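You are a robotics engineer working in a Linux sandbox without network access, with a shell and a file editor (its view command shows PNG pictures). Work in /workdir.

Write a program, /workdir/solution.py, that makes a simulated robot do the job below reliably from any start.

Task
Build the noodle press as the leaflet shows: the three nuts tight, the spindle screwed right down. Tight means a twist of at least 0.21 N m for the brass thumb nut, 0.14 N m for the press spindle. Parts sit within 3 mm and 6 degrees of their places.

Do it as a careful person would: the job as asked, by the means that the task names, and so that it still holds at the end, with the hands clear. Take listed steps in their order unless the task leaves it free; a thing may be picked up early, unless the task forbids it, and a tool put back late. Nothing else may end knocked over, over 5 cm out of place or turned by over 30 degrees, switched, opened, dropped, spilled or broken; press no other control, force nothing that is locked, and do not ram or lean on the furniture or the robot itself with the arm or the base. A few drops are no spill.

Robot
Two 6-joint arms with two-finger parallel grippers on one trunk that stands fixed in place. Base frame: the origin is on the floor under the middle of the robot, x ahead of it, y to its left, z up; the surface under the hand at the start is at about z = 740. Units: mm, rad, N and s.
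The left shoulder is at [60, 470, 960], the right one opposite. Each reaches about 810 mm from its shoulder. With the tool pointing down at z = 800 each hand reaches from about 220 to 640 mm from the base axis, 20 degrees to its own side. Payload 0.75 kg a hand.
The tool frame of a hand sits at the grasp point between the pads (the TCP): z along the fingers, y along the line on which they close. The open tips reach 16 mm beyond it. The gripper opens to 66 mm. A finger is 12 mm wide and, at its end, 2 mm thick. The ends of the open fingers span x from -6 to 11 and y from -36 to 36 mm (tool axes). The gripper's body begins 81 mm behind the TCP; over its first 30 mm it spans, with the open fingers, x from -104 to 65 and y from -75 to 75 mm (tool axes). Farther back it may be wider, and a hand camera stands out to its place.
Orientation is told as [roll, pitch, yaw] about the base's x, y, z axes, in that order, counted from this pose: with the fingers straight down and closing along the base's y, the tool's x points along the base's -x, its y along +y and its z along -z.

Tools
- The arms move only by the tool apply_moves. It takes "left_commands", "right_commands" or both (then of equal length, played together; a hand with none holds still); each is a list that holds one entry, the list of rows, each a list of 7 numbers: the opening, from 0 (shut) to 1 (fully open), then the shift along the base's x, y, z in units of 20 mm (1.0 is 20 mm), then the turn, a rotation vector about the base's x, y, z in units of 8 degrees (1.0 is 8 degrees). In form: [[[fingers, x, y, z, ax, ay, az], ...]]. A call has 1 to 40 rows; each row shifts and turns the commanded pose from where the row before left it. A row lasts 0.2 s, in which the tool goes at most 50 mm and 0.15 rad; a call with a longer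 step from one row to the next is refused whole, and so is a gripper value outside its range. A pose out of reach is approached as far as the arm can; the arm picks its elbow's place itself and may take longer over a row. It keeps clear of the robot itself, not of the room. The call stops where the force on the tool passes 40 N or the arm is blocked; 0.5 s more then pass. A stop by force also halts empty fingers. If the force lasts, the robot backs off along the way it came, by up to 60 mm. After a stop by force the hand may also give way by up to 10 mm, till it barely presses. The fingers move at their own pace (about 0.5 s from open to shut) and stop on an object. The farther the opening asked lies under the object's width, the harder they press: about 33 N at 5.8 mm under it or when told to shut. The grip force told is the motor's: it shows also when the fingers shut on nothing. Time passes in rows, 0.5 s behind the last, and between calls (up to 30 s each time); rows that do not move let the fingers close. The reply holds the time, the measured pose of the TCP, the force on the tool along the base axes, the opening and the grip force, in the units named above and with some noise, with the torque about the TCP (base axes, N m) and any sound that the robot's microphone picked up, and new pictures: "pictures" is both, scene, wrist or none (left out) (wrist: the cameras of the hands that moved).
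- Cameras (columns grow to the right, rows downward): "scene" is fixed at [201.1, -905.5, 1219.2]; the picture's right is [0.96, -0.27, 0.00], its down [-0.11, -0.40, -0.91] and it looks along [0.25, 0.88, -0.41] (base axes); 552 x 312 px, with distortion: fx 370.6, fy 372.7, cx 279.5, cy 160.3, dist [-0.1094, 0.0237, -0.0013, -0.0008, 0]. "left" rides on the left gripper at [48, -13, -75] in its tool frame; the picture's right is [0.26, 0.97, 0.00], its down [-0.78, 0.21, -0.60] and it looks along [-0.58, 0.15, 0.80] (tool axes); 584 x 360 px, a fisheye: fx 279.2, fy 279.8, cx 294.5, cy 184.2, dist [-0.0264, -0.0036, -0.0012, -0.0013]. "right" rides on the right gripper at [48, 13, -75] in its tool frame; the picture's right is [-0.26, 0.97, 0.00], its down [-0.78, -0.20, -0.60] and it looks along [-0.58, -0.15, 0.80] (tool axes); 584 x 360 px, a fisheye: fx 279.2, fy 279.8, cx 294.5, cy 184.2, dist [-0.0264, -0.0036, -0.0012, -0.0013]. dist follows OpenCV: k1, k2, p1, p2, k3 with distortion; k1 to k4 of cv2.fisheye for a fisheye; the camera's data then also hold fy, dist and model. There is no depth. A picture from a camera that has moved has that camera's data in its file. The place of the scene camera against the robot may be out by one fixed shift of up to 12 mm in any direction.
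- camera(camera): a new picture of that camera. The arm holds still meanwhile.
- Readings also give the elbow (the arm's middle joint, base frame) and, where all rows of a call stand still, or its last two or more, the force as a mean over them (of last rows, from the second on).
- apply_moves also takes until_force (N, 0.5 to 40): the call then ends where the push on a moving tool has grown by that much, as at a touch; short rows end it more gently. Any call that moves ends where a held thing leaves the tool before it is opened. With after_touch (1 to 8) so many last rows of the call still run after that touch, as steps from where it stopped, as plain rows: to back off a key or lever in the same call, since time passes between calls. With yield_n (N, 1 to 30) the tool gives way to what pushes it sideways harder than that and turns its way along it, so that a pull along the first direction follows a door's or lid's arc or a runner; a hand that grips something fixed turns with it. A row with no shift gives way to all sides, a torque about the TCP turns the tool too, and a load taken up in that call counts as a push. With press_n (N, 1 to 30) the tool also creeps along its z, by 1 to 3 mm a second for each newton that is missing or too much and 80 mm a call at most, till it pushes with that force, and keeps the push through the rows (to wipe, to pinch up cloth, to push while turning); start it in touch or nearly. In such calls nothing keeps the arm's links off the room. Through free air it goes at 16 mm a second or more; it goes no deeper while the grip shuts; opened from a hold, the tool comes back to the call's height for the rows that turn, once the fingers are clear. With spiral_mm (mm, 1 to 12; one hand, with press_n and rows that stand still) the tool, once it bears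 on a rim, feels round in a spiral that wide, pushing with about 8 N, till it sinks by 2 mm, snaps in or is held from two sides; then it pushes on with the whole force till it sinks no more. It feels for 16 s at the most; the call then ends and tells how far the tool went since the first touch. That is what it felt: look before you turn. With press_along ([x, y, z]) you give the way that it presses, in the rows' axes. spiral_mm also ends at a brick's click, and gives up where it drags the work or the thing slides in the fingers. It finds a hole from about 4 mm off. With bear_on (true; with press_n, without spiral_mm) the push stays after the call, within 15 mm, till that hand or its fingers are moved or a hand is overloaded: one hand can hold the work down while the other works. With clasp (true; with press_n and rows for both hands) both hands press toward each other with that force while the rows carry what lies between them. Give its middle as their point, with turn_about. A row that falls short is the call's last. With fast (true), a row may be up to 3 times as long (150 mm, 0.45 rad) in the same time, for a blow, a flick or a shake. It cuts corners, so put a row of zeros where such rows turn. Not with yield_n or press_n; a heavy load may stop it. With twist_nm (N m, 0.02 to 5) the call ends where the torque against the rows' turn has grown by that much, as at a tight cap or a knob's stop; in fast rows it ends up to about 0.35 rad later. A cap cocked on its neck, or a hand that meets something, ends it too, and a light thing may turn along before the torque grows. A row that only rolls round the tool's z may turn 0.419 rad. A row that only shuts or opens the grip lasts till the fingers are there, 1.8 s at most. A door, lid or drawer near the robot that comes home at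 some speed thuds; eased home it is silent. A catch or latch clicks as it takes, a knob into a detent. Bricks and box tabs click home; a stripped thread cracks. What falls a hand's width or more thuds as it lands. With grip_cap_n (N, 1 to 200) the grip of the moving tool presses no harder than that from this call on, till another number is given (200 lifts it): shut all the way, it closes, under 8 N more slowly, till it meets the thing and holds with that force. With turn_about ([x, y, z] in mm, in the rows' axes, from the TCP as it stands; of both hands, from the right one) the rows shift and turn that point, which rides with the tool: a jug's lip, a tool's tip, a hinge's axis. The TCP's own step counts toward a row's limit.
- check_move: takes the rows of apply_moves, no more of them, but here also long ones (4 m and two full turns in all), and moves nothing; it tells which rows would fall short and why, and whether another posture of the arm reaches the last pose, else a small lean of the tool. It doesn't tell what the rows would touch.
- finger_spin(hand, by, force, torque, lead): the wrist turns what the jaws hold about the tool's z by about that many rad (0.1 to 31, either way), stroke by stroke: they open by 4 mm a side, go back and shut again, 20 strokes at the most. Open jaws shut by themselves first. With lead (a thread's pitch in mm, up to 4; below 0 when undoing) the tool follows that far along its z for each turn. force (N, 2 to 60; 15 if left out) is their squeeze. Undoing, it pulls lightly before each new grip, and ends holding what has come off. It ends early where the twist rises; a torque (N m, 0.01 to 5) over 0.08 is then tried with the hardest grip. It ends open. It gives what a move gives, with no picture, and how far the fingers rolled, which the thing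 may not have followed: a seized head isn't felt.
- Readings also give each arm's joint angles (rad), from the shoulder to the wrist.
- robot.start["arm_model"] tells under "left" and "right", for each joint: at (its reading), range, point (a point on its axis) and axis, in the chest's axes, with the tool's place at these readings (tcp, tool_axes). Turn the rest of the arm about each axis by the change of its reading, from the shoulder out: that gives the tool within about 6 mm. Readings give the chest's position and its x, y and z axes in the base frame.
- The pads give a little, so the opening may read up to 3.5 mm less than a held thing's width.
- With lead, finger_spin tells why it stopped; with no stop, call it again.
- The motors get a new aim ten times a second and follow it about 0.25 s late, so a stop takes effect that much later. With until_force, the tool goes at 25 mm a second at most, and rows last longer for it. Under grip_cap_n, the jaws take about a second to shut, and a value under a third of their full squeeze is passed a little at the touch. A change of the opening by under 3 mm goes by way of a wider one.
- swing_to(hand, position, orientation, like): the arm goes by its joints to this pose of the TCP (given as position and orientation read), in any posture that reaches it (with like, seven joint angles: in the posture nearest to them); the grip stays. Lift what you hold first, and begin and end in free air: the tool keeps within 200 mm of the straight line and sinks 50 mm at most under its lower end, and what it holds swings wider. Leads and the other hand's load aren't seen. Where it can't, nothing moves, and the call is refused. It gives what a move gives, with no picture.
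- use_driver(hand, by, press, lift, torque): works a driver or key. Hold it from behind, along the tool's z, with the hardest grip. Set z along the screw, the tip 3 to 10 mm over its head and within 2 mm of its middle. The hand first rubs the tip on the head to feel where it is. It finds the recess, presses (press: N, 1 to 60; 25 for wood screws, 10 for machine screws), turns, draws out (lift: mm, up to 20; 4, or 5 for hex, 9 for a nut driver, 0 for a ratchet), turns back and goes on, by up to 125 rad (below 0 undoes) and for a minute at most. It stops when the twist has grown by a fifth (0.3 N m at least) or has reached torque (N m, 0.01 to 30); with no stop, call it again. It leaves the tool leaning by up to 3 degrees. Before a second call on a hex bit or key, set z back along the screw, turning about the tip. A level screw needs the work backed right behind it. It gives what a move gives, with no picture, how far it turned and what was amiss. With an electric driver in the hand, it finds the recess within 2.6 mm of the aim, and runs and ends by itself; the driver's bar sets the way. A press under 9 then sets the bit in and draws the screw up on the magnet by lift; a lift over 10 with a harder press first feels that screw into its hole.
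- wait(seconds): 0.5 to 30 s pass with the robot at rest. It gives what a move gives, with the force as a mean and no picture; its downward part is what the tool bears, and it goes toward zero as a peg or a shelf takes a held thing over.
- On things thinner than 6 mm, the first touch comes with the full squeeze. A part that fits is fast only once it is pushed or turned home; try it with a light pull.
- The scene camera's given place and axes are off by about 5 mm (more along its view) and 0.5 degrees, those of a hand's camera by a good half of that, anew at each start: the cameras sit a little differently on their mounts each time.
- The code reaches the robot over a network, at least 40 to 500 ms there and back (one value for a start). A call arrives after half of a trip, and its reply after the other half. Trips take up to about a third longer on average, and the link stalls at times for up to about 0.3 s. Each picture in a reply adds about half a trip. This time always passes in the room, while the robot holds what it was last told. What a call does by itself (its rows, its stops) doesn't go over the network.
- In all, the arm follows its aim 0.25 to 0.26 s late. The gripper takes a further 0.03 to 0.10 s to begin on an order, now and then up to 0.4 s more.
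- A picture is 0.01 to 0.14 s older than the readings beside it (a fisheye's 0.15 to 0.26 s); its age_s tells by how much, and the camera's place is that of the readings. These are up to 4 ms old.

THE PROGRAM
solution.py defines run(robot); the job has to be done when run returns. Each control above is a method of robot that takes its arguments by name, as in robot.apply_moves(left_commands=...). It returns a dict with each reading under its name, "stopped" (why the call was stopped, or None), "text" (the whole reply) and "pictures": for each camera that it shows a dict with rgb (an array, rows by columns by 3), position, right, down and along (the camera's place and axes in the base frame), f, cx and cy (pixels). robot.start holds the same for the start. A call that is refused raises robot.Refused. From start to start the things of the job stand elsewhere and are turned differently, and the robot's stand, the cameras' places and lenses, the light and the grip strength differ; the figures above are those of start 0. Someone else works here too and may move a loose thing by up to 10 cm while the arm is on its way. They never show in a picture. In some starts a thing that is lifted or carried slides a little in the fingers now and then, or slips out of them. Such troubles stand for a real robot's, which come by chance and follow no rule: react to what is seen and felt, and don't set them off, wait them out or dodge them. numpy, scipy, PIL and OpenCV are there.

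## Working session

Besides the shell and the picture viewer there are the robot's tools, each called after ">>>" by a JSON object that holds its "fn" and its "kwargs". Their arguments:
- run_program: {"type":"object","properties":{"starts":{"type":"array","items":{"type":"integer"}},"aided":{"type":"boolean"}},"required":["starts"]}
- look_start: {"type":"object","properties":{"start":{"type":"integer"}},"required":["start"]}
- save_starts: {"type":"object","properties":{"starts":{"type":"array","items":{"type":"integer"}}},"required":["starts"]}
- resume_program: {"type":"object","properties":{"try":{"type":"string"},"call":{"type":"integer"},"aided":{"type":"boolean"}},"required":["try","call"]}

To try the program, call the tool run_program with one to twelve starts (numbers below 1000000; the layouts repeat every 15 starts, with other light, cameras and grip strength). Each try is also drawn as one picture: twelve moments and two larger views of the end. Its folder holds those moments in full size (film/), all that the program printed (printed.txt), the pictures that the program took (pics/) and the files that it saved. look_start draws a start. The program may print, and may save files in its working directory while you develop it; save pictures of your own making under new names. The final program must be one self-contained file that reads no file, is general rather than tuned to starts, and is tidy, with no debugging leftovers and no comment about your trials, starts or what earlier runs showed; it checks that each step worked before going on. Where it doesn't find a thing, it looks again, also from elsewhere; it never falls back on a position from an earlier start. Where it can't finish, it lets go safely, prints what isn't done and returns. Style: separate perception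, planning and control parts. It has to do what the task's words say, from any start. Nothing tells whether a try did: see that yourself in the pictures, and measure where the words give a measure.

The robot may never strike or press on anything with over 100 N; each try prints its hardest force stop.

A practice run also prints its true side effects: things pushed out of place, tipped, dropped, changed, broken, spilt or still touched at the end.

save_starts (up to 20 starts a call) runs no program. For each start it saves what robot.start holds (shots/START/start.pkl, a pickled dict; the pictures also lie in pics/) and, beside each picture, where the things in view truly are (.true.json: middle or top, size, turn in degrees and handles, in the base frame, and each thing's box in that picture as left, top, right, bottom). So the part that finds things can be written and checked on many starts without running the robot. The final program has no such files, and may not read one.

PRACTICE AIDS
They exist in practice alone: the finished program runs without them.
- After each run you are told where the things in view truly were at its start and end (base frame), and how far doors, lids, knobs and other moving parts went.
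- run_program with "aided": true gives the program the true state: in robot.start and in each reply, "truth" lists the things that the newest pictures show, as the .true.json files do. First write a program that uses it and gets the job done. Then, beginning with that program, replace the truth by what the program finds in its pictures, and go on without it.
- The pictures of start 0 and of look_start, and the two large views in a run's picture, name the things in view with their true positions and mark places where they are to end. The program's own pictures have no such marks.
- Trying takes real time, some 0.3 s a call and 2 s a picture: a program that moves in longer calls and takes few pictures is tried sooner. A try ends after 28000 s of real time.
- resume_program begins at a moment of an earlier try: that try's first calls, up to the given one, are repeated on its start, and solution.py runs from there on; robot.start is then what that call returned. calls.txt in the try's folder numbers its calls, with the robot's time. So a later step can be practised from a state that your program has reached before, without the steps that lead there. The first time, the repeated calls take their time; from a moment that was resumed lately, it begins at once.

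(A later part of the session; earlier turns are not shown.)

```bash
cd /workdir; python tools/tr.py 018_start51 563-930 | grep -v "track.*\(foot\|bridge\)\|stopped:\|wiggle" | cut -c1-175; grep tighten runs/018_start51/trace.txt
```

```text
563 1338s SCREW nut (388.2,17.7,889.8) t0.1 err(3.2,7.7,-1.2) t0
565 1347s screw 0.59 nut (386.2,15.9,889.7) t0.6 err(1.2,5.9,-1.3) t0 gap (-0.3,-0.6,7.2)(0.2,0.1,0)
570 1359s close True w27.6 miss (0.9,-0.4,2.7)(-0.3,-0.2,0.1)
571 1362s stroke [('-2.80', '0.07', 'w27.3', '(1.7,1.1,2.1)(0.3,-0.3,0.5)')] {'twist_nm': 0.192}
574 1369s close True w27.1 miss (1.3,-2.3,1.1)(-0.4,-0.2,-0.3)
575 1372s stroke [('-2.80', '00', 'w27.0', '(4.6,-1,0)(-0.2,-0.8,0.8)')] {'twist_nm': 0.192}
581 1386s close True w27.3 miss (1.8,-2.4,6.2)(-0.4,-0.5,0.2)
582 1390s stroke [('-2.80', '0.07', 'w27.3', '(3.7,0,4.7)(-0.2,-0.8,1.1)')] {'twist_nm': 0.192}
588 1403s close True w27.6 miss (1.3,-0.5,2.2)(-0.2,-0.1,0.3)
589 1407s stroke [('-2.80', '0.05', 'w27.3', '(3.1,-0.1,0.9)(-0.4,-0.8,0.7)')] {'twist_nm': 0.192}
592 1413s close True w27.9 miss (1.2,0.3,-1.2)(-0.3,-0.1,-0.2)
593 1417s stroke [('-2.80', '0.05', 'w27.8', '(2.5,0.8,-2.1)(0,-0.6,0.9)')] {'twist_nm': 0.192}
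598 1429s close True w27.4 miss (1,0.1,-1)(-0.2,0.1,0.2)
599 1434s stroke [('-2.80', '0.09', 'w27.3', '(1.9,1,-2.1)(0.1,-0.4,0.6)')] {'twist_nm': 0.192}
602 1441s close True w27.4 miss (1.6,-1.3,-2.7)(-0.2,-0.1,0.1)
603 1448s stroke [('-2.80', '0.08', 'w27.3', '(3.6,0.2,-3.4)(-0.1,-0.5,0.9)')] {'twist_nm': 0.192}
606 1454s close True w27.3 miss (0.8,-0.8,-1.9)(-0.2,0,-0.1)
607 1458s stroke [('0.19', '-0.19', 'w27.4', '(0,0,0)(0,0,0)')] {'twist_nm': 0.192}
614 1473s close True w27.4 miss (0.9,0.4,1.2)(0.2,0,0.3)
619 1481s tighten 0.36 2.74:0.01:48.3 2.74:0.08:27.4 2.55:0.17:27.3 2.46:0.14:27.1 2.35:0.16:26.6 2.25:0.14:26.2 2.14:0.37:26.2 miss (-2.9,-4.4,1.6)(-0.9,-1,0.7)
620 1481s LOOK [(-159, [384, 11, 883.0]), (-108, [264, -5, 891.0]), (-110, [378, 149, 757.0]), (-92, [523, -200, 782.0])]
621 1484s MORE 2.02 2.04 tw 0.48 w 26.2 (-3.5,-4.2,1.7)(-0.9,-0.9,0.9) [] None
622 1485s MORE 1.92 1.93 tw 0.01 w 24.6 (-5.2,-4.7,1.5)(-0.9,-0.9,-0.3) [] None
623 1487s MORE 1.82 1.83 tw 0.10 w 23.7 (-6.8,-5.6,1.5)(-1,-1,-0.2) [] None
624 1487s LOOK [(-164, [384, 11, 883.0]), (-108, [264, -5, 891.0]), (-110, [378, 149, 757.0]), (-92, [523, -200, 782.0])]
625 1489s MORE 1.72 1.73 tw 0.13 w 22.1 (-8.4,-5.3,1.4)(-0.9,-0.7,-0.2) [] None
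626 1491s MORE 1.62 1.63 tw 0.08 w 20.1 (-10.2,-5.3,1.6)(-0.9,-0.7,-0.5) [] None
627 1492s MORE 1.52 1.53 tw 0.26 w 18.8 (-11.5,-4.8,1.4)(-0.9,-0.5,-0.4) [] None
628 1492s LOOK [(-164, [384, 11, 883.0]), (-108, [264, -5, 891.0]), (-110, [378, 149, 757.0]), (-92, [523, -200, 782.0])]
629 1494s MORE 1.42 1.43 tw 0.06 w 15.8 (-13.2,-3.8,1.2)(-0.5,-0.2,-0.5) [] None
630 1496s MORE 1.32 1.33 tw 0.17 w 13.5 (-14.5,-2.8,1.1)(-0.5,-0.1,-0.7) [] None
631 1498s MORE 1.22 1.23 tw 0.07 w 11.8 (-14.4,-2.2,1.1)(-0.5,0,-0.6) [] None
632 1498s LOOK [(-165, [386, 10, 883.0]), (-109, [265, -4, 891.0]), (-110, [378, 149, 757.0]), (-92, [523, -200, 782.0])]
633 1500s MORE 1.12 1.14 tw 03 w 0.0 (-14.8,-3.8,1.7)(-0.8,0,-0.1) [] stopped in row 4 (left hand): the held thing left the tool
633 1500s let go, miss (0,0,0)(0,0,0) w0.0
636 1503s screw 0.58 nut (389.4,16.9,883.4) t0.1 err(2.4,7.9,0.4) t0 gap (-0.3,0.1,2.5)(0.1,-0.1,0)
636 1503s CARRY right spindle (529.2,-194.2,782) t0.0 err(6.2,5.8,0) t0 lean 0>0 w22 to (333,-25,870) drop 0
639 1513s track 0.65 spindle (529.2,-196.1,780.6) t0.0 err(6.2,3.9,-1.4) t0
643 1521s close True w21.0 miss (-0.4,0.9,-2.2)(0.2,0,0.1)
645 1527s held 0.63 spindle (335.3,-26.3,936.4) t1.1 err(4.3,3.7,0.4) t1 slid (0.4,-0.1,-4.2)(0.1,0.8,0.1)
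645 1527s seat gap (-0.8,-0.3,-33.4)(0.9,0.1,0) miss (1.1,-2.5,-4.3)(-0.2,-0.2,-0.2) w21.0
645 1527s TRIAL (0, 0)
650 1538s held 0.65 spindle (335,-26.4,916.5) t1.4 err(4,3.6,0.5) t1 slid (1.4,-0.2,-0.4)(0.2,1.5,-0.2)
650 1538s seat gap (-0.6,0.1,-13.7)(1.2,-0.2,0) miss (0.1,0.5,5.5)(0.3,-0.2,0.2) w21.0
650 1538s IN after 0
652 1542s held 0.64 spindle (335,-26.7,935.9) t1.8 err(4,4.3,0.9) t1 slid (-0.3,0.3,0.2)(-0.4,-0.2,0)
652 1542s seat gap (0,0.4,-33.3)(1.4,-0.7,0) miss (0.3,-0.1,-2.3)(-0.2,0,0.3) w21.0
652 1542s TRIAL (2.2, 1.5)
658 1555s held 0.65 spindle (337.3,-23.3,922.5) t0.8 err(4.3,3.7,0.5) t0 slid (1.3,0.4,-0.2)(-0.5,1.6,-0.1)
658 1555s seat gap (-0.2,-2,-19.7)(0.3,-0.5,0) miss (0,1.2,11.8)(0.9,-0.5,0) w21.0
660 1562s held 0.25 spindle (336.3,-22.8,923) t1.4 err(3.3,4.2,1) t2 slid (0.5,1.4,-0.6)(-1.1,0.1,0.3)
660 1562s held 0.25 spindle (336.3,-22.8,923) t1.4 err(3.3,4.2,1) t2 slid (0.5,1.4,-0.6)(-1.1,0.1,0.3)
660 1562s seat gap (0.8,-3.6,-20)(-1.5,-0.4,0) miss (-0.6,1.6,12.6)(1.1,-0.6,-0.1) w21.0
662 1570s held 0.24 spindle (339,-20.7,922.5) t1.7 err(4,5.3,0.5) t3 slid (1.2,0.3,0)(-0.3,3,0.2)
662 1570s held 0.24 spindle (339,-20.7,922.5) t1.7 err(4,5.3,0.5) t3 slid (1.2,0.3,0)(-0.3,3,0.2)
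662 1570s seat gap (-1.8,-4.3,-19.8)(1.2,-0.8,0) miss (1.4,3.3,12.6)(1.4,-0.8,0.2) w21.0
664 1575s held 0.22 spindle (336.4,-24.2,940.2) t3.7 err(2.4,4.8,1.2) t4 slid (1.3,0.7,-1.1)(-0.5,0.4,0.3)
664 1575s held 0.22 spindle (336.4,-24.2,940.2) t3.7 err(2.4,4.8,1.2) t4 slid (1.3,0.7,-1.1)(-0.5,0.4,0.3)
664 1575s seat gap (-0.6,-1.4,-37.2)(2.6,-2.2,0) miss (-0.1,1,2.3)(0.1,0,0) w21.0
664 1575s TRIAL (-2.2, -1.5)
670 1588s held 0.23 spindle (332.6,-27.2,913) t0.8 err(2.6,3.8,1) t2 slid (0.6,-0.8,-0.2)(0.8,0.6,0.3)
670 1588s held 0.23 spindle (332.6,-27.2,913) t0.8 err(2.6,3.8,1) t2 slid (0.6,-0.8,-0.2)(0.8,0.6,0.3)
670 1588s seat gap (-0.8,-1,-10.1)(0.5,0.7,0) miss (-0.4,0.8,2)(0.4,-0.1,0.1) w21.0
670 1588s IN after 0
672 1593s held 0.23 spindle (332.9,-26.9,934.4) t0.4 err(2.9,5.1,1.4) t2 slid (-1.4,0.8,0.3)(-0.7,-1.2,1.1)
672 1593s held 0.23 spindle (332.9,-26.9,934.4) t0.4 err(2.9,5.1,1.4) t2 slid (-1.4,0.8,0.3)(-0.7,-1.2,1.1)
672 1593s seat gap (1.6,-0.3,-31.6)(-0.4,0.2,0) miss (-0.2,0.4,-3.6)(-0.1,0.2,0.2) w21.0
672 1593s TRIAL (-1.5, 2.2)
675 1599s held 0.25 spindle (334,-23,913.8) t0.8 err(4,6,-0.2) t3 slid (-1.5,-0.8,1.8)(0.8,0.1,1.3)
675 1599s held 0.25 spindle (334,-23,913.8) t0.8 err(4,6,-0.2) t3 slid (-1.5,-0.8,1.8)(0.8,0.1,1.3)
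675 1599s seat gap (-1.7,-1.8,-10.8)(-0.2,1.1,0) miss (-1,-0.6,4.4)(0.5,-0.4,0) w21.0
675 1599s IN after 0
677 1604s held 0.37 spindle (336,-20.2,932.9) t1.5 err(5,8.8,-2.1) t3 slid (-3.1,0.1,2.3)(0.1,-1.4,2.6)
677 1604s held 0.37 spindle (336,-20.2,932.9) t1.5 err(5,8.8,-2.1) t3 slid (-3.1,0.1,2.3)(0.1,-1.4,2.6)
677 1604s seat gap (-2.1,-7.3,-30.4)(-1,1.3,0) miss (-0.3,0.2,-1.5)(0,-0.2,-0.2) w21.0
680 1610s held 0.65 spindle (335.6,-30.9,940.4) t4.0 err(4.6,4.1,0.4) t4 slid (6.1,-2,-3.6)(2.2,3.7,2)
680 1610s seat gap (-1,6.2,-38.1)(4,0.4,0) miss (1.3,-0.8,-0.1)(0.1,-0.2,-0.1) w21.0
682 1614s held 0.65 spindle (335.1,-26.2,937.1) t0.7 err(3.1,3.8,1.1) t0 slid (0.5,0,-0.5)(0.1,0.2,0)
682 1614s seat gap (-0.5,-0.3,-34.4)(0.6,-0.1,0) miss (0.2,0.2,-0.8)(-0.5,0.2,0.3) w21.0
682 1614s TRIAL (1.5, -2.2)
685 1620s held 0.64 spindle (334.6,-28.1,915.1) t0.9 err(3.6,3.9,1.1) t1 slid (0,0.5,0)(-0.5,-0.1,0.1)
685 1620s seat gap (1.6,-1.1,-12.4)(-0.6,-0.5,0) miss (-1.7,-0.2,4.4)(0.4,0.2,0.2) w21.0
685 1620s IN after 0
686 1624s enter
687 1624s held 0.66 spindle (335.8,-29.2,937.4) t0.5 err(3.8,3.8,1.4) t0 slid (-0.2,-0.5,0.2)(0.5,0,-0.1)
687 1624s seat gap (-1.1,2.6,-35.1)(0.1,-0.3,0) miss (-0.7,-1,-0.4)(-0.2,0.2,0.1) w21.0
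690 1630s held 0.63 spindle (334.1,-26.2,915.7) t1.6 err(3.1,3.8,1.7) t1 slid (1.6,0.8,-0.7)(-0.7,1.6,0.3)
690 1630s seat gap (0.9,-0.1,-12.8)(0.8,-1.1,0) miss (0,-0.2,5)(0.4,0,-0.1) w21.0
690 1630s entered
691 1632s let go, miss (-0.6,-0.8,4.3)(-0.1,0.1,-0.2) w21.0
694 1635s seated 0.69 spindle (334.5,-26.9,903) t0.9 err(3.5,4.1,0) t0 gap (-0.4,-0.4,0.5)(-0.5,0.5,0)
694 1635s SCREW spindle (334.6,-26.8,902.5) t0.2 err(3.6,4.2,-0.5) t0
696 1640s screw 0.63 spindle (334.6,-27.2,902.5) t0.5 err(3.6,3.8,-0.5) t0 gap (0,0.1,9.1)(0,0.3,0)
701 1652s close True w21.0 miss (0.4,1.2,0)(0,0,-0.1)
702 1654s stroke [('-2.80', '0.08', 'w21.0', '(-1.1,-3.2,-1)(-0.5,1.1,0.8)')] {'twist_nm': 0.144}
706 1663s close True w21.0 miss (-0.6,1.1,-1.7)(0,0.1,0)
707 1665s stroke [('-2.80', '0.11', 'w21.0', '(-1,-2.3,-2.8)(-0.5,1,0.8)')] {'twist_nm': 0.144}
710 1671s close True w21.0 miss (-0.5,1.1,0.1)(-0.2,0.2,-0.1)
711 1674s stroke [('-2.80', '0.06', 'w21.0', '(-0.9,-2.7,-0.7)(-0.4,0.9,0.8)')] {'twist_nm': 0.144}
715 1682s close True w21.0 miss (-0.7,1.3,-1)(-0.1,0.1,0)
716 1685s stroke [('-2.80', '0.07', 'w21.0', '(-1.2,-2.6,-1.9)(-0.4,1,0.4)')] {'twist_nm': 0.144}
719 1691s close True w20.8 miss (-0.5,1.5,0.2)(-0.1,0.3,0)
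720 1694s stroke [('-2.80', '0.11', 'w21.0', '(-1,-2.6,-0.6)(-0.3,0.9,0.6)')] {'twist_nm': 0.144}
723 1700s close True w21.0 miss (-0.8,0.5,-0.7)(-0.1,0.2,-0.2)
724 1702s stroke [('-2.80', '0.06', 'w21.0', '(-1,-1.8,-1.6)(-0.2,0.8,0.6)')] {'twist_nm': 0.144}
727 1709s close True w21.0 miss (-0.5,1.7,-1.5)(-0.3,0.3,-0.1)
728 1711s stroke [('-2.80', '0.06', 'w21.0', '(-1.1,-2.8,-2)(-0.5,1.1,0.7)')] {'twist_nm': 0.144}
731 1718s close True w21.0 miss (-0.7,1.2,1.4)(-0.1,0.1,-0.2)
732 1720s stroke [('-2.80', '0.07', 'w21.0', '(-0.9,-2.6,0.4)(0.1,0.8,0.4)')] {'twist_nm': 0.144}
735 1727s close True w21.0 miss (-0.6,0.8,0.1)(-0.2,0.4,-0.1)
736 1729s stroke [('-2.80', '0.04', 'w21.0', '(-0.9,-2.2,-0.6)(-0.3,0.8,0.5)')] {'twist_nm': 0.144}
739 1735s close True w21.0 miss (-0.7,-0.2,-0.9)(-0.3,0.3,-0.1)
740 1738s stroke [('-2.80', '0.06', 'w21.0', '(-0.9,-1.3,-1.7)(-0.1,0.8,0.5)')] {'twist_nm': 0.144}
743 1744s close True w21.0 miss (-0.3,1.5,-1.1)(-0.4,0.4,-0.1)
744 1748s stroke [('-2.80', '0.09', 'w21.0', '(-1.1,-2.7,-2.2)(-0.4,1.1,0.2)')] {'twist_nm': 0.144}
747 1755s close True w21.0 miss (-0.5,1.1,-1.1)(-0.3,0.4,-0.4)
748 1760s stroke [('-2.80', '0.13', 'w21.1', '(-0.8,-1.9,-2.2)(-0.3,0.9,0.7)')] {'twist_nm': 0.144}
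751 1766s close True w21.0 miss (-0.5,1,-0.3)(-0.2,0.3,-0.1)
752 1767s stroke [('0.12', '-0.19', 'w21.1', '(0,0,0)(0,0,0)')] {'twist_nm': 0.144}
759 1780s close True w20.8 miss (0,1.1,4.1)(0.3,-0.3,0.1)
765 1789s tighten 0.24 0.06:0.05:37.9 0.06:0.15:20.8 08:0.25:21.0 -0.13:0.26:21.0 -0.18:0.26:20.8 -0.23:0.23:21.0 -0.28:0.14:20.8 -0.37:0.29:21.1 miss (0.3,0.2,4.3)(-0.2,
766 1789s LOOK [(-165, [387, 9, 883.0]), (-110, [267, -3, 891.0]), (-110, [378, 149, 757.0]), (-28, [331, -31, 894.0])]
767 1791s MORE -0.47 -0.47 tw 0.31 w 21.1 (0.4,0,4.3)(-0.3,-0.8,0.6) [] None
768 1793s MORE -0.57 -0.57 tw 0.45 w 21.3 (0.5,-0.1,4.2)(-0.4,-1,0.8) [] None
769 1795s MORE -0.67 -0.64 tw 1.07 w 22.5 (0.8,-0.2,4.4)(-0.9,-1.2,2.3) [] None
770 1795s LOOK [(-165, [387, 9, 883.0]), (-110, [267, -3, 891.0]), (-110, [378, 149, 757.0]), (-36, [331, -31, 894.0])]
771 1797s MORE -0.77 -0.74 tw 1.14 w 25.1 (1.2,-0.2,5.7)(-0.9,-1.4,2.4) [] None
772 1798s MORE -0.87 -0.82 tw 1.88 w 27.3 (1.4,-0.2,6.2)(-1.2,-1.6,4) [] None
773 1800s MORE -0.97 -0.92 tw 2.03 w 28.8 (0.1,0,6.7)(-1.4,-1.7,4.3) [] None
774 1800s LOOK [(-168, [388, 7, 883.0]), (-112, [267, 0, 891.0]), (-110, [378, 149, 757.0]), (-39, [329, -31, 894.0])]
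775 1802s MORE -1.07 -1.03 tw 1.84 w 29.4 (-1.9,0.4,7)(-1.7,-1.5,3.9) [] None
776 1804s MORE -1.17 -1.12 tw 1.89 w 29.8 (-3,1.2,7.1)(-1.8,-1.4,4.5) [] None
777 1806s MORE -1.27 -1.22 tw 2.01 w 30.1 (-4.3,2,7)(-1.9,-1.1,4.5) [] None
778 1806s LOOK [(177, [391, -6, 883.0]), (-125, [273, 18, 891.0]), (-110, [378, 149, 757.0]), (-54, [325, -28, 894.0])]
779 1808s MORE -1.37 -1.32 tw 1.93 w 30.6 (-5.2,3,7.2)(-1.9,-1.2,4.7) [] None
780 1809s MORE -1.47 -1.41 tw 2.19 w 30.9 (-6.4,2.8,7.4)(-2.1,-1,5.1) [] None
781 1811s MORE -1.57 -1.51 tw 2.12 w 31.3 (-6.8,3,7.3)(-2.2,-1.1,5.1) [] None
782 1811s LOOK [(162, [393, -23, 883.0]), (-139, [284, 31, 891.0]), (-110, [378, 149, 757.0]), (-69, [323, -26, 894.0])]
783 1813s MORE -1.67 -1.62 tw 2.04 w 31.6 (-7.9,3.5,7.5)(-2.1,-0.6,5) [] None
784 1815s MORE -1.77 -1.73 tw 1.74 w 31.9 (-8.5,4,7.6)(-2.5,-0.7,4.5) [] None
784 1815s let go, miss (-8.5,4,7.6)(-2.5,-0.7,4.5) w31.9
787 1818s !! SETBACK the foot is not where it was
787 1818s Traceback (most recent call last):
787 1818s END cpu 16 rss 132
 619 1481.9    tighten 0.36 2.74:0.01:48.3 2.74:0.08:27.4 2.55:0.17:27.3 2.46:0.14:27.1 2.35:0.16:26.6 2.25:0.14:26.2 2.14:0.37:26.2 miss (-2.9,-4.4,1.6)(-0.9,-1.0,0.7)
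 765 1789.6    tighten 0.24 0.06:0.05:37.9 0.06:0.15:20.8 -0.08:0.25:21.0 -0.13:0.26:21.0 -0.18:0.26:20.8 -0.23:0.23:21.0 -0.28:0.14:20.8 -0.37:0.29:21.1 miss (0.3,0.2,4.3)(-0.2,-0.7,0.3)
```

```bash
cd /workdir; ls; wc -l src/*; cat src/00_head* src/10_* src/20_*
```

```text
bak
dev
pics
runs
shots
solution.py
src
start0
tools
view
    19 src/00_head.py
   215 src/10_geometry.py
   202 src/20_models.py
   225 src/30_view.py
    24 src/31_sweep.py
   141 src/32_ground.py
   163 src/34_parts.py
   156 src/36_scene.py
   435 src/40_planning.py
    87 src/42_drag.py
   182 src/50_control.py
   453 src/60_job.py
  2302 total
"""Builds the noodle press: perception, planning and control, then the job itself."""

import collections
import functools
import itertools
import math

import cv2
import numpy as np
from scipy.spatial import ConvexHull, cKDTree
from scipy.spatial.transform import Rotation

cv2.setNumThreads(1)


class Setback(Exception):
    """A step did not work out; the job looks again and tries anew."""


# ======================================================================================
# Geometry: poses are 4 x 4 matrices, twists are (rotation vector, shift); mm and rad
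# ======================================================================================

X, Y, Z = np.eye(3)
TURN = 2 * np.pi


def unit(v):
    v = np.asarray(v, float)
    return v / (np.linalg.norm(v, axis=-1, keepdims=True) + 1e-12)


def length(v):
    return np.linalg.norm(v, axis=-1)


def heading(v):
    return math.atan2(v[1], v[0])


def wrapped(angle, period=TURN):
    return (angle + period / 2) % period - period / 2


def rot_x(a):
    c, s = math.cos(a), math.sin(a)
    return np.array([[1, 0, 0], [0, c, -s], [0, s, c]])


def rot_y(a):
    c, s = math.cos(a), math.sin(a)
    return np.array([[c, 0, s], [0, 1, 0], [-s, 0, c]])


def rot_z(a):
    c, s = math.cos(a), math.sin(a)
    return np.array([[c, -s, 0], [s, c, 0], [0, 0, 1]])


def rotation(vector):
    return cv2.Rodrigues(np.array(vector, float))[0]


def rotation_vector(R):
    return Rotation.from_matrix(R).as_rotvec()


def swing(a, b):
    """The shortest rotation that takes direction a to direction b."""
    axis = np.cross(a, b)
    angle = math.atan2(length(axis), np.dot(a, b))
    return rotation(angle * unit(axis if length(axis) > 1e-9 else np.cross(a, [0.6, 0.8, 0.1])))


def pose(R=np.eye(3), p=(0, 0, 0)):
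    T = np.eye(4)
    T[:3, :3], T[:3, 3] = R, p
    return T


def inverse(T):
    return pose(T[:3, :3].T, -T[:3, 3] @ T[:3, :3])


def carried(T, points):
    return points @ T[:3, :3].T + T[:3, 3]


def shifted(T, shift):
    return pose(T[:3, :3], T[:3, 3] + shift)


def nudged(T, twist):
    """T turned about its own origin and shifted, both along the outer axes."""
    return pose(rotation(twist[:3]) @ T[:3, :3], T[:3, 3] + twist[3:])


def twist_between(A, B):
    """The twist for which nudged(A, twist) is B."""
    return np.r_[rotation_vector(B[:3, :3] @ A[:3, :3].T), B[:3, 3] - A[:3, 3]]


def tilt_of(T):
    return math.acos(min(1.0, max(-1.0, T[2, 2])))


def circle(count, phase=0.5):
    a = (np.arange(count) + phase) * TURN / count
    return np.stack([np.cos(a), np.sin(a), 0 * a], 1)


def grid(*axes):
    return np.stack(np.meshgrid(*axes, indexing="ij"), -1).reshape(-1, len(axes)).astype(float)


def span(reach, step):
    """Steps to either side of zero."""
    count = int(reach / step + 1e-6)
    return np.arange(-count, count + 1) * step


# ======================================================================================
# The robot: arm kinematics and the shape of a hand
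# ======================================================================================

HANDS = ("left", "right")
SIDE = {"left": 1, "right": -1}
SHOULDER = {hand: np.array([60.0, 470.0 * SIDE[hand], 960.0]) for hand in HANDS}
UPPER_ARM, ELBOW_BEND = math.hypot(300, 60), math.atan2(60, 300)
FOREARM, HAND_LENGTH = 300.0, 199.7
WORKING_RANGE = np.array([[-2.0, -1.6, 0.56, -2.8, 0.28, -2.8], [2.0, 1.18, 2.9, 2.8, 2.0, 2.8]])
ROLL_LIMIT = 2.9
TOOL_DOWN = np.diag([-1.0, 1.0, -1.0])
FULL_OPENING = 66.0


def forward(hand, q):
    """Elbow, wrist and tool pose at the joint angles q."""
    s = -SIDE[hand]
    waist = rot_z(s * q[0])
    elbow = SHOULDER[hand] + waist @ rot_y(q[1] + ELBOW_BEND)[:, 2] * UPPER_ARM
    fore = waist @ rot_y(q[1] + q[2])
    wrist = elbow + fore[:, 2] * FOREARM
    R = fore @ rot_z(s * q[3]) @ rot_y(q[4]) @ rot_z(s * q[5])
    return elbow, wrist, pose(R, wrist + R[:, 2] * HAND_LENGTH)


def backward(hand, T):
    """Joint angles for a tool pose with the elbow up, or None if it lies out of reach."""
    s = -SIDE[hand]
    w = T[:3, 3] - T[:3, 2] * HAND_LENGTH - SHOULDER[hand]
    d = math.sqrt(w @ w)
    if not 50 < d < UPPER_ARM + FOREARM - 0.01:
        return None
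    q0, slope = heading(w), math.atan2(math.hypot(w[0], w[1]), w[2])
    q1 = slope - math.acos((UPPER_ARM ** 2 + d * d - FOREARM ** 2) / (2 * UPPER_ARM * d)) - ELBOW_BEND
    q2 = slope + math.acos((FOREARM ** 2 + d * d - UPPER_ARM ** 2) / (2 * FOREARM * d)) - q1
    M = (rot_z(q0) @ rot_y(q1 + q2)).T @ T[:3, :3]
    return np.array([s * q0, q1, q2, s * heading(M[:, 2]), tilt_of(M), s * math.atan2(M[2, 1], -M[2, 0])])


def outward(hand, p, lean=0.0, roll=0.0):
    """Tool pose at p with the fingers leaning away from the shoulder."""
    return pose(rot_z(heading(p - SHOULDER[hand])) @ rot_y(np.pi - lean) @ rot_z(roll), p)


def pose_reading(reply, hand):
    R = Rotation.from_euler("xyz", reply[hand + "_orientation"]).as_matrix() @ TOOL_DOWN
    return pose(R, reply[hand + "_position"])


def sharpened(hand, q, tool):
    """Coarsely read joint angles, sharpened by the finer reading of the tool's pose."""
    weight = np.repeat([1 / 0.001, 1 / 0.2], 3)
    here = forward(hand, q)[2]
    J = np.stack([twist_between(here, forward(hand, q + d)[2]) for d in np.eye(6) * 1e-4], 1) * weight[:, None] / 1e-4
    return q + np.linalg.solve(J.T @ J + np.eye(6) / 0.003 ** 2, J.T @ (twist_between(here, tool) * weight))


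def joint_reading(reply, hand):
    return sharpened(hand, np.delete(np.array(reply[hand + "_joint angles"], float), 2), pose_reading(reply, hand))


def camera_pose(picture):
    u, _, vt = np.linalg.svd(np.array([picture["right"], picture["down"], picture["along"]], float).T)
    return pose(u @ vt, picture["position"])


class Calibration:
    """What lies between an arm's readings and the true places of its tool and camera.

    The values are six joint offsets, a shift of the shoulder and a twist of the camera on its mount.
    """

    def __init__(self, hand, start):
        self.hand, self.picture = hand, start["pictures"][hand]
        self.values, self.expected = np.zeros(15), np.zeros(15)
        self.spread = np.r_[np.radians([1.2, 0.4, 0.4, 3, 2.2, 3]), 7, 5, 4, np.radians([0.3] * 3), 2.5, 2.5, 2.5]
        self.told_mount = inverse(pose_reading(start, hand)) @ camera_pose(self.picture)

    def tool(self, q, values=None):
        values = self.values if values is None else values
        return shifted(forward(self.hand, q + values[:6])[2], values[6:9])

    def joints(self, T):
        q = backward(self.hand, shifted(T, -self.values[6:9]))
        return None if q is None else q - self.values[:6]

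    def mount(self, values=None):
        return nudged(self.told_mount, (self.values if values is None else values)[9:])

    def camera_slopes(self, q):
        """How the camera's pose changes with each of the values."""
        here = self.tool(q) @ self.mount()
        moved = [self.values + step for step in np.diag(self.spread * 0.01)]
        return np.stack([twist_between(here, self.tool(q, v) @ self.mount(v)) for v in moved], 1) / (self.spread * 0.01)


FINGER_TIP, PAD_MIDDLE = 16.0, 3.0
FINGER_CORNERS = {"toe": (8.33, 0.43, 16.38), "heel": (-1.37, -0.1, 14.44), "back": (-27.66, 7.23, -58), "knee": (19.83, 27.61, -43)}
FINGER_EDGES = [("toe", "heel", 0.25, 0.75, 3), ("heel", "back", 0.04, 0.75, 24), ("toe", "knee", 0.06, 0.6, 20)]
FINGER_PIECES = [
    np.array([*FINGER_CORNERS.values(), (19.8, 5.5, -43), (-26, 30, -58), (23, 5.5, -58), (23, 30, -58)]),
    np.array([(19 + 8.5 * c, t, -49 + 8.5 * s) for c, s, _ in circle(8) for t in (5.5, 29)]),
    grid([-30, 23], [8, 35], [-85, -58]),
]
HAND_PIECES = [grid(*sides) for sides in (
    ([-38, 28], [-80, 80], [-105, -73]), ([35, 62], [-24, 24], [-98, -74]), ([-118, -75], [-26, 26], [-145, -98]),
    ([-75, -40], [-15, 15], [-140, -118]), ([-40, 20], [-35, 35], [-170, -100]), ([-45, 45], [-45, 45], [-245, -170]))]


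def on_fingers(points, width):
    """Points given as (x, distance from the pad, z) on either finger, in the tool's frame."""
    return [(points + [0, width / 2, 0]) * [1, side, 1] for side in (1, -1)]


# ======================================================================================
# The things of the job: their shapes, and where they are
# ======================================================================================

TABLE_Z, BOARD_Z = 740.0, 750.0
INSET, OUTSET = 0.2, 0.05
OUTWARDS = np.vstack([circle(12) + 2 * Z, circle(12) - 2 * Z])


def cone_span(start, way, radii, z, near, far):
    """The stretch of each ray, within near and far, that lies inside a cone about the z axis."""
    flare = (radii[1] - radii[0]) / (z[1] - z[0])
    radius, growth = radii[0] + flare * (start[:, 2] - z[0]), flare * way[:, 2]
    a = way[:, 0] ** 2 + way[:, 1] ** 2 - growth ** 2 + 1e-12
    b = start[:, 0] * way[:, 0] + start[:, 1] * way[:, 1] - radius * growth
    square = b * b - a * (start[:, 0] ** 2 + start[:, 1] ** 2 - radius ** 2)
    root = np.sqrt(np.maximum(square, 0))
    first, second = (-b - root) / a, (-b + root) / a
    enter = np.where((a > 0) | (growth > 0), first, -np.inf)
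    leave = np.where((a > 0) | (growth <= 0), second, np.inf)
    return np.maximum(enter, near), np.where(square < 0, -np.inf, np.minimum(leave, far))


def steps_between(a, b, spacing, least=1):
    count = max(least, int(round(float(length(np.atleast_1d(np.subtract(b, a)))) / spacing)))
    return a + np.multiply.outer((np.arange(count) + 0.5) / count, np.subtract(b, a))


def ring(radius, z, spacing):
    return circle(max(8, int(TURN * radius / spacing))) * radius + [0, 0, z]


class Tube:
    """A cylinder or cone about its own z axis, with a bore that ends at `floor`."""

    def __init__(self, radius, z, bore=0.0, floor=None, at=np.eye(4), ends=(0, 1)):
        self.radii, self.bores, self.z = np.ones(2) * radius, np.ones(2) * bore, z
        self.bore_z = (z[0] if floor is None else floor, z[1])
        self.at, self.back, self.ends = at, inverse(at), ends
        self.middle = carried(at, Z * np.mean(z))

    def edges(self, eye, spacing):
        eye = carried(self.back, eye)
        rims = [(r[i], z[i]) for r, z in ((self.radii, self.z), (self.bores, self.bore_z)) for i in self.ends if r[i]]
        points = [ring(r, z, spacing) for r, z in rims]
        tangents = [p[:, [1, 0, 2]] * [-1 / r, 1 / r, 0] for p, (r, _) in zip(points, rims)]
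        height = self.z[1] - self.z[0]
        cosine = (self.radii[0] + (self.radii[1] - self.radii[0]) / height * (eye[2] - self.z[0])) / (length(eye[:2]) + 1e-9)
        if abs(cosine) < 1:
            along = max(spacing, spacing * length(eye) / (length(eye[:2]) + 1e-9))
            for side in (1, -1) if height > along / 2 else ():
                angle = heading(eye) + side * math.acos(cosine)
                low, high = (np.array([r * math.cos(angle), r * math.sin(angle), z]) for r, z in zip(self.radii, self.z))
                points.append(steps_between(low, high, along))
                tangents.append(np.tile(unit(high - low), (len(points[-1]), 1)))
        return carried(self.at, np.vstack(points + [np.zeros((0, 3))])), np.vstack(tangents + [np.zeros((0, 3))]) @ self.at[:3, :3].T

    def hides(self, points, eye):
        start = carried(self.back, points)
        way = carried(self.back, eye) - start
        low, high = ((z - start[:, 2]) / (way[:, 2] + 1e-12) for z in (self.z[0] - OUTSET, self.z[1] + OUTSET))
        near, far = np.maximum(np.minimum(low, high), 0), np.minimum(np.maximum(low, high), 1)
        near, far = cone_span(start, way, self.radii - INSET, self.z, near, far)
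        if not self.bores[1]:
            return far > near
        enter, leave = cone_span(start, way, self.bores + INSET, self.bore_z, near, far)
        lowest = start[:, 2] + np.minimum(near * way[:, 2], far * way[:, 2])
        floored = lowest < self.bore_z[0] - INSET if self.bore_z[0] > self.z[0] else False
        return (far > near) & ((enter > near) | (leave < far) | floored)

    def skin(self, spacing):
        walls = [(self.radii, self.z)] + [(self.bores, self.bore_z)] * int(self.bores[1] > 10)
        rings = [rz for r, z in walls for rz in np.linspace((r[0], z[0]), (r[1], z[1]), 2 + int((z[1] - z[0]) / spacing))]
        faces = [(self.bores[0] * (self.bore_z[0] == self.z[0]), self.radii[0], self.z[0] - 0.1), (self.bores[1], self.radii[1], self.z[1] + 0.1)]
        rings += [(r, z) for inner, outer, z in faces for r in steps_between(inner, outer, spacing)]
        return carried(self.at, np.vstack([ring(r, z, spacing) for r, z in rings]))


class Block:
    """A box; its edges count only along the given axes."""

    def __init__(self, low, high, at=np.eye(4), axes=(0,)):
        self.low, self.high = np.array(low, float), np.array(high, float)
        self.at, self.back, self.axes = at, inverse(at), axes
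        self.middle = carried(at, (self.low + self.high) / 2)

    def edges(self, eye, spacing):
        corners = grid(*zip(self.low, self.high))
        lines = [(c, axis) for axis in self.axes for c in corners if c[axis] == self.low[axis]]
        points = [steps_between(c, c + np.eye(3)[axis] * (self.high - self.low), spacing) for c, axis in lines]
        tangents = [np.tile(self.at[:3, axis], (len(p), 1)) for p, (_, axis) in zip(points, lines)]
        return carried(self.at, np.vstack(points)), np.vstack(tangents)

    def hides(self, points, eye):
        start = carried(self.back, points)
        way = carried(self.back, eye) - start + 1e-12
        margin = np.array([INSET, INSET, -OUTSET])
        a, b = (self.low + margin - start) / way, (self.high - margin - start) / way
        return np.minimum(np.maximum(a, b).min(1), 1) > np.maximum(np.minimum(a, b).max(1), 0)

    def skin(self, spacing):
        low, high = self.low - 0.1 * Z, self.high + 0.1 * Z
        points = grid(*(np.linspace(a, b, 2 + int((b - a) / spacing)) for a, b in zip(low, high)))
        return carried(self.at, points[((points == low) | (points == high)).any(1)])


class Kind:
    """A sort of thing: its solids about the middle of its underside, and its symmetry.

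    `spokes` tells how often it repeats about its axis (0: it is round), `either_way` that both ends are alike,
    and `rests` at which tilts (degrees) it can lie on a table.
    """

    def __init__(self, name, solids, colour, count=1, spokes=0, either_way=False, rests=(0,), grain=3.5):
        self.name, self.solids, self.colour, self.count, self.rests = name, solids, colour, count, rests
        self.spokes, self.either_way = spokes, either_way
        skins = [solid.skin(grain) for solid in solids]
        self.skin, self.pieces = np.vstack(skins), [skin[np.unique((skin @ OUTWARDS.T).argmax(0))] for skin in skins]
        self.hull = self.skin[ConvexHull(self.skin).vertices]
        self.height, self.radius = self.skin[:, 2].max() - 0.1, length(self.skin[:, :2]).max()
        self.middle = Z * self.height / 2
        self.reach = length(self.skin - self.middle).max()

    def edges(self, eye, angle):
        """Points on the edges, about that angle apart as seen from the eye, and their tangents."""
        points, tangents = zip(*(solid.edges(eye, angle * max(60.0, length(solid.middle - eye))) for solid in self.solids))
        return np.vstack(points), np.vstack(tangents)

    def hides(self, points, eye):
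        return np.any([solid.hides(points, eye) for solid in self.solids], 0)


ROD_CIRCLE, ROD_TOP, FOOT_RADIUS, FOOT_HEIGHT = 70.5, 149.4, 95.0, 13.0
SPOKES = [pose(rot_z(a)) for a in np.radians([90, 210, 330])]
RODS = [spoke @ pose(p=X * ROD_CIRCLE) for spoke in SPOKES]

FOOT = Kind("press foot", [Tube(FOOT_RADIUS, (0, FOOT_HEIGHT)), Tube(38.2, (FOOT_HEIGHT + 0.1, 15), 35.7, ends=(1,))]
            + [Tube(4, (FOOT_HEIGHT + 0.1, 95), at=rod, ends=(0,)) for rod in RODS]
            + [Tube(4, (95, 147.3), at=rod, ends=()) for rod in RODS]
            + [Tube(3.25, (147.4, ROD_TOP), at=rod, ends=(1,)) for rod in RODS], "dark", spokes=3, grain=5)
DISH = Kind("catch dish", [Tube((33.9, 44.9), (0, 23), (32.9, 42.3), floor=2.4)], "mirror", rests=(0, 180))
LONG_SLEEVE = Kind("long steel sleeve", [Tube(9.05, (0, 60), 4.6)], "mirror", 3, either_way=True, rests=(0, 90))
HOLDER = Kind("red cup holder", [Tube(39.2, (0, 8), 29.7)] + [Tube(13, (0, 8), 4.7, at=rod) for rod in RODS]
              + [Block((36, -8.8, 0), (63, 8.8, 8), spoke) for spoke in SPOKES], "red", spokes=3, either_way=True)
CUP = Kind("brass cup", [Tube(27.7, (0, 50), 25.4, floor=3), Tube(33.3, (28, 32), 27.65)], "brass", rests=(0, 79, 107, 180))
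PISTON = Kind("piston", [Tube(24.55, (0, 12)), Tube(8, (12.1, 62))], "mirror", rests=(0, 108))
SHORT_SLEEVE = Kind("short black sleeve", [Tube(9.05, (0, 45), 4.6)], "dark", 3, either_way=True, rests=(0, 90))
BRIDGE = Kind("blue bridge", [Tube(15.15, (0, 24), 6.3)] + [Tube(13.1, (0, 9), 4.5, at=rod) for rod in RODS]
              + [Block((11, -8.9, 0), (63, 8.9, 9), spoke) for spoke in SPOKES], "blue", spokes=3, rests=(0, 180))
NUT = Kind("brass thumb nut", [Tube(14.25, (4, 15), 4.15), Tube(9, (0, 3.9), 4.15, ends=(0,))], "brass", 3, rests=(0, 90, 180))
SPINDLE = Kind("press spindle", [Tube(4.8, (0, 15), ends=(0,)), Tube(5.8, (15, 28), ends=()), Tube(10.9, (28, 63)), Tube(10.1, (63.1, 64), ends=(1,)),
                                 Tube(6.5, (-50, 50), at=pose(rot_x(np.pi / 2), Z * 53.6))], "mirror", spokes=2, rests=(0, 86))
PARTS = [DISH, LONG_SLEEVE, HOLDER, CUP, PISTON, SHORT_SLEEVE, BRIDGE, NUT, SPINDLE]
SNUG_PARTS = [LONG_SLEEVE, HOLDER, SHORT_SLEEVE, BRIDGE]

BOARD_HALF = np.array([165.0, 140.0])
BOARD = Kind("parts board", [Block((*-BOARD_HALF, 0), (*BOARD_HALF, BOARD_Z - TABLE_Z), axes=(0, 1))], "wood", spokes=2, grain=30)
PEGS = Kind("pegs", [Tube(3, (10, 22), at=pose(p=p)) for p in grid([-55, -120], [-20, 40, 100], [0])], "wood")
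STAND = Kind("spindle stand", [Tube(12, (10, 32), 5.5, at=pose(p=(85, 95, 0)))], "wood")
LEAFLET = Kind("leaflet", [Block((0, -210, -1), (297, 210, 0), pose(rot_y(-1.085)), axes=(0, 1))], "paper", grain=12)
LEAFLET.pieces = [np.vstack([LEAFLET.skin[::7], grid([0, 140], np.linspace(-210, 210, 9), [0])])]
ROBOT_STAND = Kind("robot's stand", [Block((120, -560, 790), (165, 560, 840))]
                   + [Tube(90, (840, 930), at=pose(p=SHOULDER[hand] * [1, 1, 0])) for hand in HANDS], "dark", grain=15)

FLAT = np.array([1e-4, 1e-4, 0.05, 2.0, 2.0, 0.05])


class Thing:
    """One thing, with its pose. Riders are the parts that have been mounted on it."""

    def __init__(self, kind, T, spread=FLAT):
        self.kind, self.T, self.riders = kind, T, []
        self.expect(spread)

    def expect(self, spread, frame=None):
        """Takes the pose as right within the spread, a twist about the frame's origin in the frame's axes."""
        frame = pose(p=self.T[:3, 3]) if frame is None else frame
        lever = np.block([[np.eye(3), np.zeros((3, 3))], [np.cross(np.eye(3), frame[:3, 3] - self.T[:3, 3]).T, np.eye(3)]])
        self.expected, self.firmness = self.T, np.kron(np.eye(2), frame[:3, :3].T) @ lever / np.array(spread)[:, None]

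    def move_to(self, T):
        for rider in self.riders:
            rider.T = T @ inverse(self.T) @ rider.T
        self.T = T

    @property
    def group(self):
        return [self] + self.riders

    @property
    def middle(self):
        return carried(self.T, self.kind.middle)

    @property
    def skin(self):
        return carried(self.T, self.kind.skin)

    def hides(self, points, eye):
        back = inverse(self.T)
        return self.kind.hides(carried(back, points), carried(back, eye))
```

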